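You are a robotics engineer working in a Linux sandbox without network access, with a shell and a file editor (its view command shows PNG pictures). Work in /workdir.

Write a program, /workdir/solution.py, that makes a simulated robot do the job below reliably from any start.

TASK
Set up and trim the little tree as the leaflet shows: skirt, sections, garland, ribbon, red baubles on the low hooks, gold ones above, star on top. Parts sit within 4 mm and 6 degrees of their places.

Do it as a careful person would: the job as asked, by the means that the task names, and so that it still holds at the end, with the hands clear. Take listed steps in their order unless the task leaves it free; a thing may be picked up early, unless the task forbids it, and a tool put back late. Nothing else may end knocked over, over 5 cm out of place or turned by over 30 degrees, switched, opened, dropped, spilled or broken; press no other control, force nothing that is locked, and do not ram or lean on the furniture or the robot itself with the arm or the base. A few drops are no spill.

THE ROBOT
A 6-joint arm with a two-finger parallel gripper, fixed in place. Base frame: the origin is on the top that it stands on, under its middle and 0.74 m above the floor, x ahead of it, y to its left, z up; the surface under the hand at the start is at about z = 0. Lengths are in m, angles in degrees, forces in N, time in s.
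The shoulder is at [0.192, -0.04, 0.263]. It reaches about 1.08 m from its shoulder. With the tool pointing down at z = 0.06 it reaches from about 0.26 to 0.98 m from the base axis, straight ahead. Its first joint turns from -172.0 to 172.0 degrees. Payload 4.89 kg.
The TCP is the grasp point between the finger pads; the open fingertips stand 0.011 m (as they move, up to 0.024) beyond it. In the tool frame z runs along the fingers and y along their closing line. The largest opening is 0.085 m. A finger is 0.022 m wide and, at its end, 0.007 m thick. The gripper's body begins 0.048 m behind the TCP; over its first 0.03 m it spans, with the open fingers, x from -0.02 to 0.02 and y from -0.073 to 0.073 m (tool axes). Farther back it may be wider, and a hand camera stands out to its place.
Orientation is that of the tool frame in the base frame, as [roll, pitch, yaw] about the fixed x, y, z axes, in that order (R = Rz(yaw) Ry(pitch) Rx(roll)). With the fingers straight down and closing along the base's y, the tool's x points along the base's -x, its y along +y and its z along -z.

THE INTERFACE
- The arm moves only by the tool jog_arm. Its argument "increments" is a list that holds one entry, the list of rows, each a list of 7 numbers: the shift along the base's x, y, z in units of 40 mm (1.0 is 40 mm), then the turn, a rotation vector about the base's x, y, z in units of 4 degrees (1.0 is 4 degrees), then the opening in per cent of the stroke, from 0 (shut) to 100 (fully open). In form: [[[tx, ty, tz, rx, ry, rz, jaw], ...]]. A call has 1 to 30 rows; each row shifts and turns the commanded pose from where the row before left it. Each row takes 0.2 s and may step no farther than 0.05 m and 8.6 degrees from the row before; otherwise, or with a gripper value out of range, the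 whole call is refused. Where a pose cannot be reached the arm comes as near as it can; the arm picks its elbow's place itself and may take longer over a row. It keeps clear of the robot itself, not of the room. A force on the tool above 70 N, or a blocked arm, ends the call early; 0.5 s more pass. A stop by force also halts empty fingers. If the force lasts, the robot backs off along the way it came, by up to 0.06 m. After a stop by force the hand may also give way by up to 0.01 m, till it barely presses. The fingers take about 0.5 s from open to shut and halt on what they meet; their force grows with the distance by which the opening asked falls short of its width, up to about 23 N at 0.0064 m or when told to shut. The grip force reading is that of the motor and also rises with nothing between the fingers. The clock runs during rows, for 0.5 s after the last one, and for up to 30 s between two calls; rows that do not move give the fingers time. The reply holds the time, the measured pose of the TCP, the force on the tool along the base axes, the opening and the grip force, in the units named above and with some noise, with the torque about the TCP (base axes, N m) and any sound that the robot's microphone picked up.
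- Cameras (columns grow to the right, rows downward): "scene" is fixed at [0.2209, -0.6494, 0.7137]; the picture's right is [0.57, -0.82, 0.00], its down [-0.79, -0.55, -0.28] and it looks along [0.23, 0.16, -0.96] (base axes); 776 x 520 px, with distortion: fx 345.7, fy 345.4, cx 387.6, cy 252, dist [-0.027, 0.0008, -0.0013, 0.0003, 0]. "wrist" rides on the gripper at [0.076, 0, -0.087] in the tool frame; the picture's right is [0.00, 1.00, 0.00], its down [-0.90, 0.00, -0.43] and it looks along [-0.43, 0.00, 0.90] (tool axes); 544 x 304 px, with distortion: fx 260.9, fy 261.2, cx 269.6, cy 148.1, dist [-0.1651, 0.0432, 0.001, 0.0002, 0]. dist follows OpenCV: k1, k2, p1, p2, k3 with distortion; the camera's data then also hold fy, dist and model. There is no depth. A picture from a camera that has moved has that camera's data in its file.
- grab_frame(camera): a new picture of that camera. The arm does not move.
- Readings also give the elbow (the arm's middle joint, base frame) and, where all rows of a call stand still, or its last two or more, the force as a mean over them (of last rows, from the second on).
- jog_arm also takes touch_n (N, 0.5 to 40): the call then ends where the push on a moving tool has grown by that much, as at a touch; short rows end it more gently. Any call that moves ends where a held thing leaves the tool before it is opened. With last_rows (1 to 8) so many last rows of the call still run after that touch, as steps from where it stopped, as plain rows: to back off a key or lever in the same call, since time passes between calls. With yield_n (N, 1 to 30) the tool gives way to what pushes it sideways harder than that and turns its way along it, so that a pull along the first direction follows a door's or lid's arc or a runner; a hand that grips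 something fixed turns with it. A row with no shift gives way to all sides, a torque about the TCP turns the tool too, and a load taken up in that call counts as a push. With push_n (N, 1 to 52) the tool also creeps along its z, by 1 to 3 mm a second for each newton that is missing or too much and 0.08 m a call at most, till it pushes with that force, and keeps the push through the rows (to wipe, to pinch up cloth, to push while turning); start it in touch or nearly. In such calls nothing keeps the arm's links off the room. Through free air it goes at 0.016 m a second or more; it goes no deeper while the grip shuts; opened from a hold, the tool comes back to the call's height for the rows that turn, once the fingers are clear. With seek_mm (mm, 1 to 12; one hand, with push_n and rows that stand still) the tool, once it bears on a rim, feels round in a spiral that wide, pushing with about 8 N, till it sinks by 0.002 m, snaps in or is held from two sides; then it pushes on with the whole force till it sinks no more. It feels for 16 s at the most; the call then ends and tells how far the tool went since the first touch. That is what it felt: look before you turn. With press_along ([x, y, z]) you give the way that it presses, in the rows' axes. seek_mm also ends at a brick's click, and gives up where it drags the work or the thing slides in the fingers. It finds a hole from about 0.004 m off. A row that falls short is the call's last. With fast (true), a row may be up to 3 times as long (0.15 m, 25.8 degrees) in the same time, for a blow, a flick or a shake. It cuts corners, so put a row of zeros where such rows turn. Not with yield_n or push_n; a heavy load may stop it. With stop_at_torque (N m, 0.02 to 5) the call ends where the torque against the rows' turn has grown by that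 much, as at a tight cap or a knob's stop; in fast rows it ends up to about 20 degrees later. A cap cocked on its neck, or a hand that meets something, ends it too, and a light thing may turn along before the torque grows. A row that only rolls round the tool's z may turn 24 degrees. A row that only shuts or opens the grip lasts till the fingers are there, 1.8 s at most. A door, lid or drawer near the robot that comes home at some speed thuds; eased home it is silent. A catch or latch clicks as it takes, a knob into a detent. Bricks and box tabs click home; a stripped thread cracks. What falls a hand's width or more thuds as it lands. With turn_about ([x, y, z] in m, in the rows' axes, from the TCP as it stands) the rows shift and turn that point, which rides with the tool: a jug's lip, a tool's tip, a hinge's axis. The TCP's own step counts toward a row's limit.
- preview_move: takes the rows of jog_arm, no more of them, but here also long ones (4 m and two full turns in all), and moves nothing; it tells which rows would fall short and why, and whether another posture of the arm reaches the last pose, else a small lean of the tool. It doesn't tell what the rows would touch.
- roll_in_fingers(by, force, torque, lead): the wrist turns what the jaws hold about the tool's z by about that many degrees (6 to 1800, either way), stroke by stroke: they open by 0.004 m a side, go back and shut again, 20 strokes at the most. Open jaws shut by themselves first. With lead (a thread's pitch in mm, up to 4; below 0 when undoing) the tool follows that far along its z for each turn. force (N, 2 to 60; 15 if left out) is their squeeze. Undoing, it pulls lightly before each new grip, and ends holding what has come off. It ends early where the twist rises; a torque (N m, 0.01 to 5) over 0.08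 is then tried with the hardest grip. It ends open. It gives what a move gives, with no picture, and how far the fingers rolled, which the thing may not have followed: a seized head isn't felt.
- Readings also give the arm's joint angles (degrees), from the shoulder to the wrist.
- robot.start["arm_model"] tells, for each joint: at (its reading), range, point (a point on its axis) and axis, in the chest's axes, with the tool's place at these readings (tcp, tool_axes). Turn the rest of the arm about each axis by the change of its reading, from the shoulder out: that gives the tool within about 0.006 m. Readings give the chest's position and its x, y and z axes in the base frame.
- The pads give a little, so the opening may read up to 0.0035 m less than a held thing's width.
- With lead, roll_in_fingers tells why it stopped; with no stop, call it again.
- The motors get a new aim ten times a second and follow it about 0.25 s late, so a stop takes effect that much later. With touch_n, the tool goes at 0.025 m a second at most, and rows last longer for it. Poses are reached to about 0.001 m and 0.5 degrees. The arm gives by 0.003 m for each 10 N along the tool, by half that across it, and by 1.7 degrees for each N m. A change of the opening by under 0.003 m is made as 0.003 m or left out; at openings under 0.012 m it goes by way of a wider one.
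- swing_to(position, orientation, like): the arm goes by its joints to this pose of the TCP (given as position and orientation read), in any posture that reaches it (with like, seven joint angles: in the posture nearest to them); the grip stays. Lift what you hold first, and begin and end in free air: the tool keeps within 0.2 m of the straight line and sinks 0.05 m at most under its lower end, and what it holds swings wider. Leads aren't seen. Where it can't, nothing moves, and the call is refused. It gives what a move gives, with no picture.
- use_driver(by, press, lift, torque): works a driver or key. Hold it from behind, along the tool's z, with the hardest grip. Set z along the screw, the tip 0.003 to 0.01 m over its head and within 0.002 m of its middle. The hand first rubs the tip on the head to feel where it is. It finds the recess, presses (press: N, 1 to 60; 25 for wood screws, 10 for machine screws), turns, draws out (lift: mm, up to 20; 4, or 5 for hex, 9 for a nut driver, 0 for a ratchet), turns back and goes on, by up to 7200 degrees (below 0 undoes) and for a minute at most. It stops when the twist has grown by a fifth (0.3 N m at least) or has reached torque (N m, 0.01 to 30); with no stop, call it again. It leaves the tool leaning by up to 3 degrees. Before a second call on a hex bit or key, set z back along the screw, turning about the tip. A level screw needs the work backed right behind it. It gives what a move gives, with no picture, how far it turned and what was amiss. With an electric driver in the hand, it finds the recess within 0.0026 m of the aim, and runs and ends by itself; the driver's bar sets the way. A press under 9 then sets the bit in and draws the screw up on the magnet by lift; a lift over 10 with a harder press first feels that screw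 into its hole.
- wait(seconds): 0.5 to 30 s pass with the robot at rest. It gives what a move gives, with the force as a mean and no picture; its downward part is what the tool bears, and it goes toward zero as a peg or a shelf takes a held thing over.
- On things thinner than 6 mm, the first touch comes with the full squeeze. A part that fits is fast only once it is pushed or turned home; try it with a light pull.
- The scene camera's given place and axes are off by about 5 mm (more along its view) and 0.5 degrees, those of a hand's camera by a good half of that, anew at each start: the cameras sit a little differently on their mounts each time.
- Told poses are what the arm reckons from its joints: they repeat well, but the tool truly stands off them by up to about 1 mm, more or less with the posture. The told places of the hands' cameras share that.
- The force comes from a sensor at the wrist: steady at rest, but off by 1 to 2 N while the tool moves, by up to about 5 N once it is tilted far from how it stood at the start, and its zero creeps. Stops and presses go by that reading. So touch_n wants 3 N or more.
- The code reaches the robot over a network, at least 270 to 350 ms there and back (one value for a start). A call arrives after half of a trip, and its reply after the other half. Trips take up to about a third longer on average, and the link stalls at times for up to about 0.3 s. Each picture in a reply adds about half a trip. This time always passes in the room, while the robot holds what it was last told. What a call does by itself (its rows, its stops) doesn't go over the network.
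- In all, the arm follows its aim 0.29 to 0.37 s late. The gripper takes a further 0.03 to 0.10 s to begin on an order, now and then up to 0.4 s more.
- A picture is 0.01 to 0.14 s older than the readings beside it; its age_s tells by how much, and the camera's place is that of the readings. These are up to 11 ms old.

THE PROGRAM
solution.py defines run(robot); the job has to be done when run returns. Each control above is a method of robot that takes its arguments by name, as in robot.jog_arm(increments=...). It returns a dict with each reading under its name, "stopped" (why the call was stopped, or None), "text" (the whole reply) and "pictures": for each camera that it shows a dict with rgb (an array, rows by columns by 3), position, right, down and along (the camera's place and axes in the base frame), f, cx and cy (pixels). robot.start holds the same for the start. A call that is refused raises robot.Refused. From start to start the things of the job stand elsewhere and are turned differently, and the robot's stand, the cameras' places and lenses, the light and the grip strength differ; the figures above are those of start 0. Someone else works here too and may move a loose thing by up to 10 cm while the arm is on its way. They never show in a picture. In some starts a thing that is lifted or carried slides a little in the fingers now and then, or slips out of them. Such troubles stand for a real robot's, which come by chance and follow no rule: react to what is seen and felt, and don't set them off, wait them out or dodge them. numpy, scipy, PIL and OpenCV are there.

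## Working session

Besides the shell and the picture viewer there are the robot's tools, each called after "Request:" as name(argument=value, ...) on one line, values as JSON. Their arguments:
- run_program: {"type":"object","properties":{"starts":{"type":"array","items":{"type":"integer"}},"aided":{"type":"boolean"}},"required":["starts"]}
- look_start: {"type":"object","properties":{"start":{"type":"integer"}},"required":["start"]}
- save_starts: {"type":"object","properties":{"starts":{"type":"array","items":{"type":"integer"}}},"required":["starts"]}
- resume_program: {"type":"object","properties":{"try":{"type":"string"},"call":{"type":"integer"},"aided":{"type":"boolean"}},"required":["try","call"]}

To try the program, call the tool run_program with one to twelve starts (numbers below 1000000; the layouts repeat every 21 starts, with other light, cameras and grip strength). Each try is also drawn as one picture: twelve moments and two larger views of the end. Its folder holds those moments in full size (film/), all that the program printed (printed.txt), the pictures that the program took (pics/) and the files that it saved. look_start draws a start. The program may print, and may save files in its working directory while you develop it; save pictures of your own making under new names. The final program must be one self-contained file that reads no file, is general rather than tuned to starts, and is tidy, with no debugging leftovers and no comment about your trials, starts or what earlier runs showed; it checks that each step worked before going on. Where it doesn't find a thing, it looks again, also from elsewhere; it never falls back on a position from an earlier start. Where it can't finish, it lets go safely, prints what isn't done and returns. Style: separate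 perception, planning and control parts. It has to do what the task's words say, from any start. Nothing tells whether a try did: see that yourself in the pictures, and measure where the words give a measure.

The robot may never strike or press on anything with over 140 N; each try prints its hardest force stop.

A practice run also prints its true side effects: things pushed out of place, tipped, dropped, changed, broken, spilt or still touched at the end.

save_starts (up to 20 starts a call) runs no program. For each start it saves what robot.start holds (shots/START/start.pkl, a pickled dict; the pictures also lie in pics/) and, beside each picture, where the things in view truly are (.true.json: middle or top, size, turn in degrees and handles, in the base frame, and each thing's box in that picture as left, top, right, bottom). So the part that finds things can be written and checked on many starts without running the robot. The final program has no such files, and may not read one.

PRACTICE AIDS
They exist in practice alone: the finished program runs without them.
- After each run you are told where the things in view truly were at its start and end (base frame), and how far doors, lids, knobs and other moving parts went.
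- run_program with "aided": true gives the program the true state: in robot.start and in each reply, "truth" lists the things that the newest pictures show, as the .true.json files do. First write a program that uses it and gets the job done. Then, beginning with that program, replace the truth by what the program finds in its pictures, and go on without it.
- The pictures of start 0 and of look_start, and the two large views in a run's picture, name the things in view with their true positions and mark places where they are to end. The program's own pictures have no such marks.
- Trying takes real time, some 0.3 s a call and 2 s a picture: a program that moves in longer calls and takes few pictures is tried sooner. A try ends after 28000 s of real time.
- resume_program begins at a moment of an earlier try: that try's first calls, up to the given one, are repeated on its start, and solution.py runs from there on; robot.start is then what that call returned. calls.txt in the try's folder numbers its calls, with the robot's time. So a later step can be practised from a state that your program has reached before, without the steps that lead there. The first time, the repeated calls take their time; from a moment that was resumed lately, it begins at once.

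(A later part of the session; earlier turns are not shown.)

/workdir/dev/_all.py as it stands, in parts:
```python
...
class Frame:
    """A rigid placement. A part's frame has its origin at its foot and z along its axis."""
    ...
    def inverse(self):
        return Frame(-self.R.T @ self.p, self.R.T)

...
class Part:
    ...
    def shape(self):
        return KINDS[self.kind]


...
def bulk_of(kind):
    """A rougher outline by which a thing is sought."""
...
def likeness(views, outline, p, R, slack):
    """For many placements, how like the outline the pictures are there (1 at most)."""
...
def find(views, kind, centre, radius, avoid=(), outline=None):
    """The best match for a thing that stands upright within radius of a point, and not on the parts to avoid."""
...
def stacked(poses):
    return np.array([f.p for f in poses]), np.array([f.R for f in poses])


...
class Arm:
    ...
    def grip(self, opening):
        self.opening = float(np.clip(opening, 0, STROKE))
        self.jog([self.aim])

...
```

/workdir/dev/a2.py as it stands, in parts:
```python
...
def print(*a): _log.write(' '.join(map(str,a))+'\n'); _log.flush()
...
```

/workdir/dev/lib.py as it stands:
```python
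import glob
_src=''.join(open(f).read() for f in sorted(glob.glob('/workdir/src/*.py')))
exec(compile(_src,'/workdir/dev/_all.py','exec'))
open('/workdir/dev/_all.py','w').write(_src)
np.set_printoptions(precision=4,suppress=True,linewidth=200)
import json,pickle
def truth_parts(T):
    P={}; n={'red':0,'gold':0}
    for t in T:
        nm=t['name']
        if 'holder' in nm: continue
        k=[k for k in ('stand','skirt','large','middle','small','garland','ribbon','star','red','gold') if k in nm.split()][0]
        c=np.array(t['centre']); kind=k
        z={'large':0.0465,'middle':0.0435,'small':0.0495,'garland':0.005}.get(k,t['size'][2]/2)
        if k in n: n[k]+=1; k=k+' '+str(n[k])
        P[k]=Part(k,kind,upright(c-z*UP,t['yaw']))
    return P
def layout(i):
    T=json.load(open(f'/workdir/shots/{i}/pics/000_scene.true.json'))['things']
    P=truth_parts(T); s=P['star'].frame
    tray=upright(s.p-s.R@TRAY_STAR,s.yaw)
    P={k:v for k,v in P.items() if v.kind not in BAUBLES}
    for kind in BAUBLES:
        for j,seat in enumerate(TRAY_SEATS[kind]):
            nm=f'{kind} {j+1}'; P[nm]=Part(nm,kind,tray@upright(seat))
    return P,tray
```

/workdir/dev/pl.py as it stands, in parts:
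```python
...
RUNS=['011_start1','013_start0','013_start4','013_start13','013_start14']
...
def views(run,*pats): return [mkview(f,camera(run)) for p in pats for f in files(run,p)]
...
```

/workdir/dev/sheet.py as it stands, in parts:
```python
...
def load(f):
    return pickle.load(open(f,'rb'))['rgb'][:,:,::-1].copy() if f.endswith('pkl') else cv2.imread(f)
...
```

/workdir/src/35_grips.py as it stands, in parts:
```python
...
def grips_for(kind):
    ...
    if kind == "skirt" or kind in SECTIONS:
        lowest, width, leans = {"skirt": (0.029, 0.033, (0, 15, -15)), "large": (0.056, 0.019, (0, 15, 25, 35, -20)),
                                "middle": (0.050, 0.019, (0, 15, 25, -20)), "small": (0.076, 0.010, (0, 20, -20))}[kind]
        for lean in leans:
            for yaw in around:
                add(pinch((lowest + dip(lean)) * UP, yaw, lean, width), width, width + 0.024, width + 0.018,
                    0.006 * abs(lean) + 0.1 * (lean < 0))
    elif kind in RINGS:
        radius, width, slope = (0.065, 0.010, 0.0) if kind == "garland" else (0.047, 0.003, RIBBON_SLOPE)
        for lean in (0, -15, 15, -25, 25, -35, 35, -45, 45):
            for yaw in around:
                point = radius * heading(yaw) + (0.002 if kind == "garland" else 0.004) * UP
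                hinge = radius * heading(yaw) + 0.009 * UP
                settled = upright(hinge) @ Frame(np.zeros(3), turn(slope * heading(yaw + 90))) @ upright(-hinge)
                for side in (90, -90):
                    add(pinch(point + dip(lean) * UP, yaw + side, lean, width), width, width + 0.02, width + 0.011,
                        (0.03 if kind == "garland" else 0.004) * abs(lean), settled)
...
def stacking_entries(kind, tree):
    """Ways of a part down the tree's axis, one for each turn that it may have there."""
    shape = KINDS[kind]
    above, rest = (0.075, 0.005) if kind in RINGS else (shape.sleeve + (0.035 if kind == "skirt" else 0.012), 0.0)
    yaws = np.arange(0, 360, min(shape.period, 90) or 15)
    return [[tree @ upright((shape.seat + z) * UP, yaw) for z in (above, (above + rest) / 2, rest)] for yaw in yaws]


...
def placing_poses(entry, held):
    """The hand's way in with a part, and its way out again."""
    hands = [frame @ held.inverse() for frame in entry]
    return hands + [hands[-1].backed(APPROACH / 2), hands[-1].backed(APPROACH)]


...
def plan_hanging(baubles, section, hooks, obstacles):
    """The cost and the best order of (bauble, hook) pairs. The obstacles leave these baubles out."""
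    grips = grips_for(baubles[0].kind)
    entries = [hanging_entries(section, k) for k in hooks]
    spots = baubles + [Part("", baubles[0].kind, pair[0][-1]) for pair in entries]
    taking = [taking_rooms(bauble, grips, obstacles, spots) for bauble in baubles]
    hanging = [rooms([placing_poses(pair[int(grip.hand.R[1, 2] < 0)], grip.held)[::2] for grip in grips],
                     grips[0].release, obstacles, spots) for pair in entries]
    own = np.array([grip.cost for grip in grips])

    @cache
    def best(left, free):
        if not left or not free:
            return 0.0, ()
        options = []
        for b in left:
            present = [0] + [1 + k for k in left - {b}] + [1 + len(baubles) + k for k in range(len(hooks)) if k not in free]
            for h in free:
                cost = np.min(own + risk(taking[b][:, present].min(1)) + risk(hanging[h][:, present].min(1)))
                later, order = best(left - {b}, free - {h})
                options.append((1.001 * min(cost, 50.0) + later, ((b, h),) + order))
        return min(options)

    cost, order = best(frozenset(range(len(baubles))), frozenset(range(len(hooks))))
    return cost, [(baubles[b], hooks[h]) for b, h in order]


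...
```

View /workdir/start0/pics/000_scene.png

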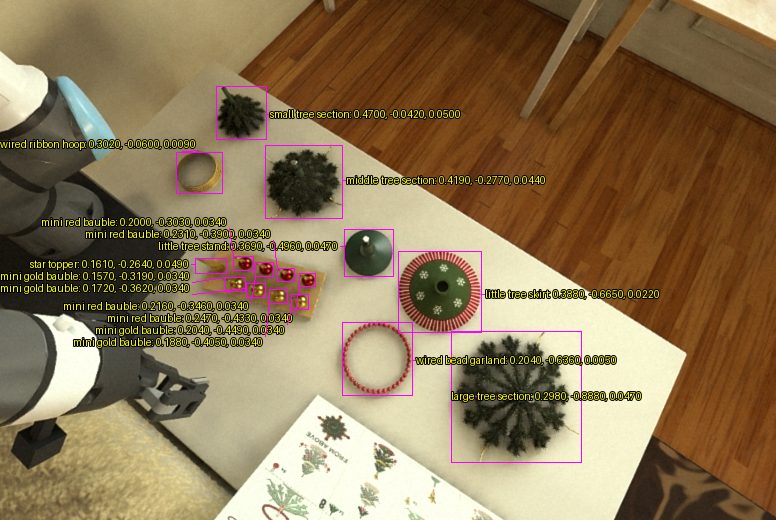

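```bash
cd /workdir && cat > dev/t.py <<'EOF'
exec(open('/workdir/dev/pl.py').read())
for run in RUNS:
    V=views(run,'survey'); P=views(run,'calib')[0].parts
    out=[]
    for k in ['skirt','stand','large','middle','small','garland','ribbon']:
        def d(fx):
            if fx is None: return 'None'
            return '%.2f/%.0f L%.2f'%(fx.share,fx.sought,likeness(V,bulk_of(k),*stacked([fx.frame]),0.005)[0])
        a=find(V,k,np.array([0.3,-0.5,0]),0.7,[P['skirt']] if k!='skirt' else [])
        b=find(V,k,np.array([0.3,-0.5,0]),0.7,[P[k],P['skirt']])
        out.append(f'{k} {d(a)} e{1000*np.linalg.norm(a.frame.p-P[k].frame.p):.0f} vs {d(b)}')
    print(run,' | '.join(out),flush=True)
for i in range(0,20,3):
    T=json.load(open(f'/workdir/shots/{i}/pics/000_scene.true.json'))['things']
    print([round(t['yaw']) for t in T if 'bauble' in t['name'] or 'star' in t['name']])
EOF
python3 dev/t.py; grep -h -B3 -A3 "STOPPED\|stopped lifting" runs/01[13]*/log.txt | cut -c1-260
```

```text
011_start1 skirt 0.83/287 L0.88 e2 vs 0.20/60 L0.27 | stand 0.88/180 L0.92 e1 vs 0.33/120 L0.82 | large 0.54/90 L0.84 e3 vs 0.00/24 L0.49 | middle 0.39/115 L0.90 e2 vs 0.00/24 L0.53 | small 0.42/206 L0.78 e2 vs 0.07/309 L0.82 | garland 0.84/231 L0.90 e2 vs 0.10/90 L0.10 | ribbon 0.42/200 L0.55 e1 vs 0.09/200 L0.14
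013_start0 skirt 0.84/294 L0.88 e1 vs 0.13/238 L0.29 | stand 0.83/180 L0.87 e1 vs 0.37/120 L0.79 | large 0.60/91 L0.83 e2 vs 0.02/24 L0.49 | middle 0.55/124 L0.89 e1 vs 0.00/96 L0.49 | small 0.41/206 L0.72 e2 vs 0.07/309 L0.76 | garland 0.88/235 L0.91 e1 vs 0.21/55 L0.19 | ribbon 0.46/200 L0.59 e1 vs 0.10/96 L0.13
013_start4 skirt 0.82/311 L0.88 e2 vs 0.19/63 L0.26 | stand 0.85/180 L0.90 e1 vs 0.35/120 L0.84 | large 0.51/90 L0.84 e1 vs 0.00/24 L0.48 | middle 0.51/117 L0.91 e1 vs 0.00/24 L0.52 | small 0.41/206 L0.81 e2 vs 0.04/309 L0.83 | garland 0.84/231 L0.91 e1 vs 0.12/83 L0.10 | ribbon 0.38/200 L0.50 e1 vs 0.12/122 L0.15
013_start13 skirt 0.82/279 L0.86 e3 vs 0.20/61 L0.25 | stand 0.86/180 L0.92 e2 vs 0.34/120 L0.80 | large 0.49/93 L0.80 e3 vs 0.00/24 L0.47 | middle 0.41/132 L0.90 e1 vs 0.00/24 L0.48 | small 0.38/206 L0.75 e2 vs 0.06/309 L0.80 | garland 0.88/220 L0.90 e2 vs None | ribbon 0.34/200 L0.48 e1 vs 0.11/123 L0.19
013_start14 skirt 0.86/274 L0.87 e1 vs 0.13/240 L0.33 | stand 0.89/180 L0.91 e1 vs 0.34/120 L0.77 | large 0.68/90 L0.84 e1 vs 0.02/24 L0.47 | middle 0.62/129 L0.90 e1 vs 0.00/24 L0.52 | small 0.43/206 L0.69 e1 vs 0.08/309 L0.75 | garland 0.91/226 L0.90 e1 vs 0.16/71 L0.16 | ribbon 0.51/200 L0.58 e1 vs 0.08/279 L0.14
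[110, 110, 110, 110, 110, 110, 110, 110, 110]
[105, 105, 105, 105, 105, 105, 105, 105, 105]
[83, 83, 83, 83, 83, 83, 83, 83, 83]
[96, 96, 96, 96, 96, 96, 96, 96, 96]
[62, 62, 62, 62, 62, 62, 62, 62, 62]
[80, 80, 80, 80, 80, 80, 80, 80, 80]
[111, 111, 111, 111, 111, 111, 111, 111, 111]
large t 90.6
   grip [168.  15.  -0.] [75. 15. -0.]
   held off [-1.  0. -1.] yaw 0 tilt 0 exp 0 gap 0.0187
   !! STOPPED t 109.9 [0.298, -0.872, 0.1983] F [0.3, 0.2, 0.2] gap 0.0 ['stopped in row 5: the held thing left the tool; the commande']
   !! RETRY stopped
    [([0.3, -0.885, 0.047], 92.0, 0)]
large t 116.1
--
middle t 164.0
   grip [105.  -0.   0.] [15. -0.  0.]
   held off [ 0.  0. -1.] yaw 0 tilt 0 exp 0 gap 0.0189
   !! STOPPED t 182.7 [0.4186, -0.3351, 0.2153] F [-0.1, 0.1, -0.9] gap 0.0 ['stopped in row 6: the held thing left the tool; the commande']
   !! RETRY stopped
   !! MOVED middle [ 0.425  -0.285   0.0005] [ 0.424  -0.293   0.0005] 94.0 0 t 188.6
    [([0.424, -0.293, 0.044], 94.0, 0)]
```

```bash
cd /workdir && python3 - <<'EOF'
import re
s=open('src/35_grips.py').read()
s=s.replace('radius, width, slope = (0.065, 0.010, 0.0)','radius, width, slope = (0.064, 0.010, 0.0)')
s=s.replace('''    yaws = np.arange(0, 360, min(shape.period, 90) or 15)
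''','''    yaws = np.arange(0, 360, 90 if shape.period >= 90 else 15)
''')
s=s.replace('''placing_poses(pair[int(grip.hand.R[1, 2] < 0)], grip.held)[::2] for grip in grips]''','''placing_poses(pair[int(grip.hand.R[1, 2] < 0)], grip.held) for grip in grips]''')
open('src/35_grips.py','w').write(s)
EOF
(python3 dev/t_plan.py 0 13 14 19 4 > /tmp/a.txt &  python3 dev/t_plan.py 1 2 3 5 6 >/tmp/b.txt; wait; cat /tmp/a.txt /tmp/b.txt)
```

```text
0 yaw 50.0 [26 26 26 26 25 25 26 26 26] (18s)|rib -97/35 5,0|r1>0 90/33 1,15|r2>1 90/33 1,15|r3>2 -90/33 1,15|r4>3 -90/26 2,8|g1>0 90/26 2,12|g2>2 -90/26 2,12|g3>3 -90/26 2,12|g4>1 -120/41 0,9|sta 180/15 7,11 28s
13 yaw 40.0 [73 32 31 30 30 32 73 73 31] (14s)|rib -25/35 5,0|r2>0 -90/33 1,15|r1>2 135/-41 0,-1|r3>1 -90/26 2,6|r4>3 -90/33 1,15|g1>3 90/-26 2,10|g2>1 -90/26 2,12|g3>2 -90/26 2,12|g4>0 -120/41 0,9|sta 90/-65 2,8 23s
14 yaw 10.0 [32 32 34 36 80 36 75 34 33] (17s)|rib -78/35 5,0|r2>3 105/-41 0,12|r3>2 -75/-26 2,0|r1>0 135/-65 -1,11|r4>1 -90/26 2,8|g1>0 90/26 1,12|g2>3 105/33 1,11|g3>2 -90/26 2,12|g4>1 -120/41 0,9|sta 180/15 7,11 26s
19 yaw 80.0 [29 30 30 33 29 74 33 35 28] (18s)|rib -101/35 5,0|r1>0 90/26 1,8|r2>1 105/26 2,5|r3>2 -90/33 1,15|r4>3 -90/33 1,15|g2>0 -90/26 2,12|g1>1 105/26 1,6|g3>3 -90/26 2,12|g4>2 -120/41 0,9|sta 90/-65 2,8 27s
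4 yaw 40.0 [26 27 26 26 26 27 27 26 26] (17s)|rib -116/35 5,0|r2>3 -90/26 2,8|r3>1 -90/33 1,15|r1>2 -60/41 0,8|r4>0 -90/33 1,15|g1>0 -90/26 2,12|g2>3 -90/26 2,12|g3>2 -90/26 2,12|g4>1 -120/41 0,9|sta 90/-65 2,8 27s
1 yaw 80.0 [26 27 27 28 26 26 26 26 26] (16s)|rib -68/35 5,0|r1>1 90/26 2,5|r2>0 -90/33 1,15|r3>2 -90/33 1,15|r4>3 -90/33 1,15|g1>1 -90/26 2,12|g2>0 -90/26 2,12|g3>3 -90/26 2,12|g4>2 -120/41 0,9|sta 0/-30 8,11 24s
2 yaw 80.0 [28 30 30 30 29 30 30 30 27] (16s)|rib -4/35 5,0|r1>0 90/26 2,8|r2>1 105/26 2,5|r3>2 -90/33 1,15|r4>3 -90/33 1,15|g1>3 90/-26 -1,10|g2>1 -90/26 2,12|g3>0 -90/26 2,12|g4>2 -120/41 0,9|sta -0/-45 1,11 25s
3 yaw 50.0 [30 74 73 73 30 27 27 29 29] (16s)|rib -128/35 5,0|r1>0 -90/33 1,15|r2>1 -90/26 2,8|r3>2 105/26 2,5|r4>3 -105/26 2,5|g1>2 90/26 2,12|g2>0 -90/26 2,12|g3>3 -90/26 2,12|g4>1 -120/41 0,9|sta -0/-45 6,11 26s
5 yaw 80.0 [26 27 27 27 27 28 26 26 26] (18s)|rib 38/35 5,0|r2>0 -90/33 1,15|r1>1 75/26 2,5|r3>2 -90/33 1,15|r4>3 -90/33 1,13|g1>3 90/26 2,12|g2>1 -90/26 2,12|g3>0 -90/26 2,12|g4>2 -120/41 0,9|sta 0/-30 8,11 26s
6 yaw 0.0 [27 29 28 28 27 27 27 28 27] (19s)|rib 123/-35 5,0|r1>1 90/26 2,8|r2>2 90/26 1,8|r3>0 -90/33 1,15|r4>3 -90/33 1,15|g1>0 90/-26 2,10|g2>2 -90/26 2,12|g3>3 -90/26 2,12|g4>1 90/-65 -1,11|sta -0/-15 7,11 29s
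```

```bash
cd /workdir && cat > dev/t.py <<'EOF'
exec(open('/workdir/dev/lib.py').read())
for i in range(0,20,3):
    s=pickle.load(open(f'shots/{i}/start.pkl','rb')); w=s['pictures']['wrist']; c=s['pictures']['scene']
    hand=Frame(np.array(s['position']),Rotation.from_euler('xyz',s['orientation'],degrees=True).as_matrix())
    m=hand.inverse()@Frame(np.array(w['position']),np.column_stack([w[a] for a in ('right','down','along')]))
    print(i,m.p,m.R[:,2],w['f'],w['rgb'].shape,s['position'],s['orientation'],np.round(c['position'],2),np.round(c['along'],2))
print(s.keys()); print(w.keys())
EOF
python3 dev/t.py; tail -5 runs/013_start0/calls.txt | cut -c1-200; grep -n "fall short" -r runs/*/log.txt runs/*/printed.txt | head -5 | cut -c1-400
```

```text
0 [ 0.0774  0.     -0.0862] [-0.4306  0.0003  0.9025] 260.9 (304, 544, 3) [0.0637, -0.4449, 0.2888] [-180.0, 0.0, -180.0] [ 0.22 -0.65  0.71] [ 0.23  0.16 -0.96]
3 [ 0.0754 -0.0007 -0.0864] [-0.4299  0.0019  0.9028] 260.9 (304, 544, 3) [0.287, -0.3367, 0.327] [179.9, 0.0, 180.0] [ 1.05 -0.03  1.51] [-0.6  -0.43 -0.67]
6 [ 0.0754 -0.0004 -0.0861] [-0.4307  0.0005  0.9025] 260.9 (304, 544, 3) [-0.019, -0.5852, 0.3499] [179.9, -0.1, -179.9] [1.27 0.35 1.33] [-0.67 -0.56 -0.49]
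9 [ 0.0753  0.0006 -0.0864] [-0.4314  0.0002  0.9022] 260.9 (304, 544, 3) [-0.0827, -0.7715, 0.2881] [180.0, 0.0, 180.0] [ 0.4  -0.5   0.71] [-0.33  0.08 -0.94]
12 [ 0.0753 -0.0004 -0.0862] [-0.4282  0.0009  0.9037] 260.9 (304, 544, 3) [0.3369, -0.3553, 0.3206] [-179.9, 0.0, -179.9] [ 0.05 -0.65  0.55] [ 0.55  0.26 -0.79]
15 [ 0.0752 -0.0001 -0.0862] [-0.4311  0.0013  0.9023] 260.9 (304, 544, 3) [0.1155, -0.585, 0.306] [180.0, 0.0, 180.0] [ 0.22 -0.5   0.71] [ 0.02  0.09 -1.  ]
18 [ 0.0762  0.0007 -0.0862] [-0.4304 -0.0013  0.9027] 260.9 (304, 544, 3) [0.1451, -0.5501, 0.348] [180.0, 0.0, -180.0] [ 0.4  -0.5   0.71] [-0.13  0.07 -0.99]
dict_keys(['stopped', 'text', 't', 'position', 'orientation', 'wrist_force', 'moment', 'finger_gap', 'grasp_force', 'joint angles', 'elbow', 'chest position', 'chest axes', 'pictures', 'arm_model'])
dict_keys(['position', 'right', 'down', 'along', 'f', 'cx', 'cy', 'fy', 'dist', 'model', 'age_s', 'rgb'])
315 650.9 s grab_frame
316 654.2 s jog_arm
317 654.6 s grab_frame
318 659.5 s jog_arm
319 659.8 s grab_frame
runs/009_start1/printed.txt:15:would fall short: row 1 (row 1: the arm would meet the robot's body; short by 0.038 m and 0.0 degrees; another posture of the arm reaches the last pose)
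```

```bash
cd /workdir && python3 dev/sheet.py runs/013_start0/p05[4-8]*.pkl runs/013_start0/p08[0-2]*.pkl -c 4 -s 1.3 -g 0.8 --crop 130 40 410 304
```

```text
(no output)
```

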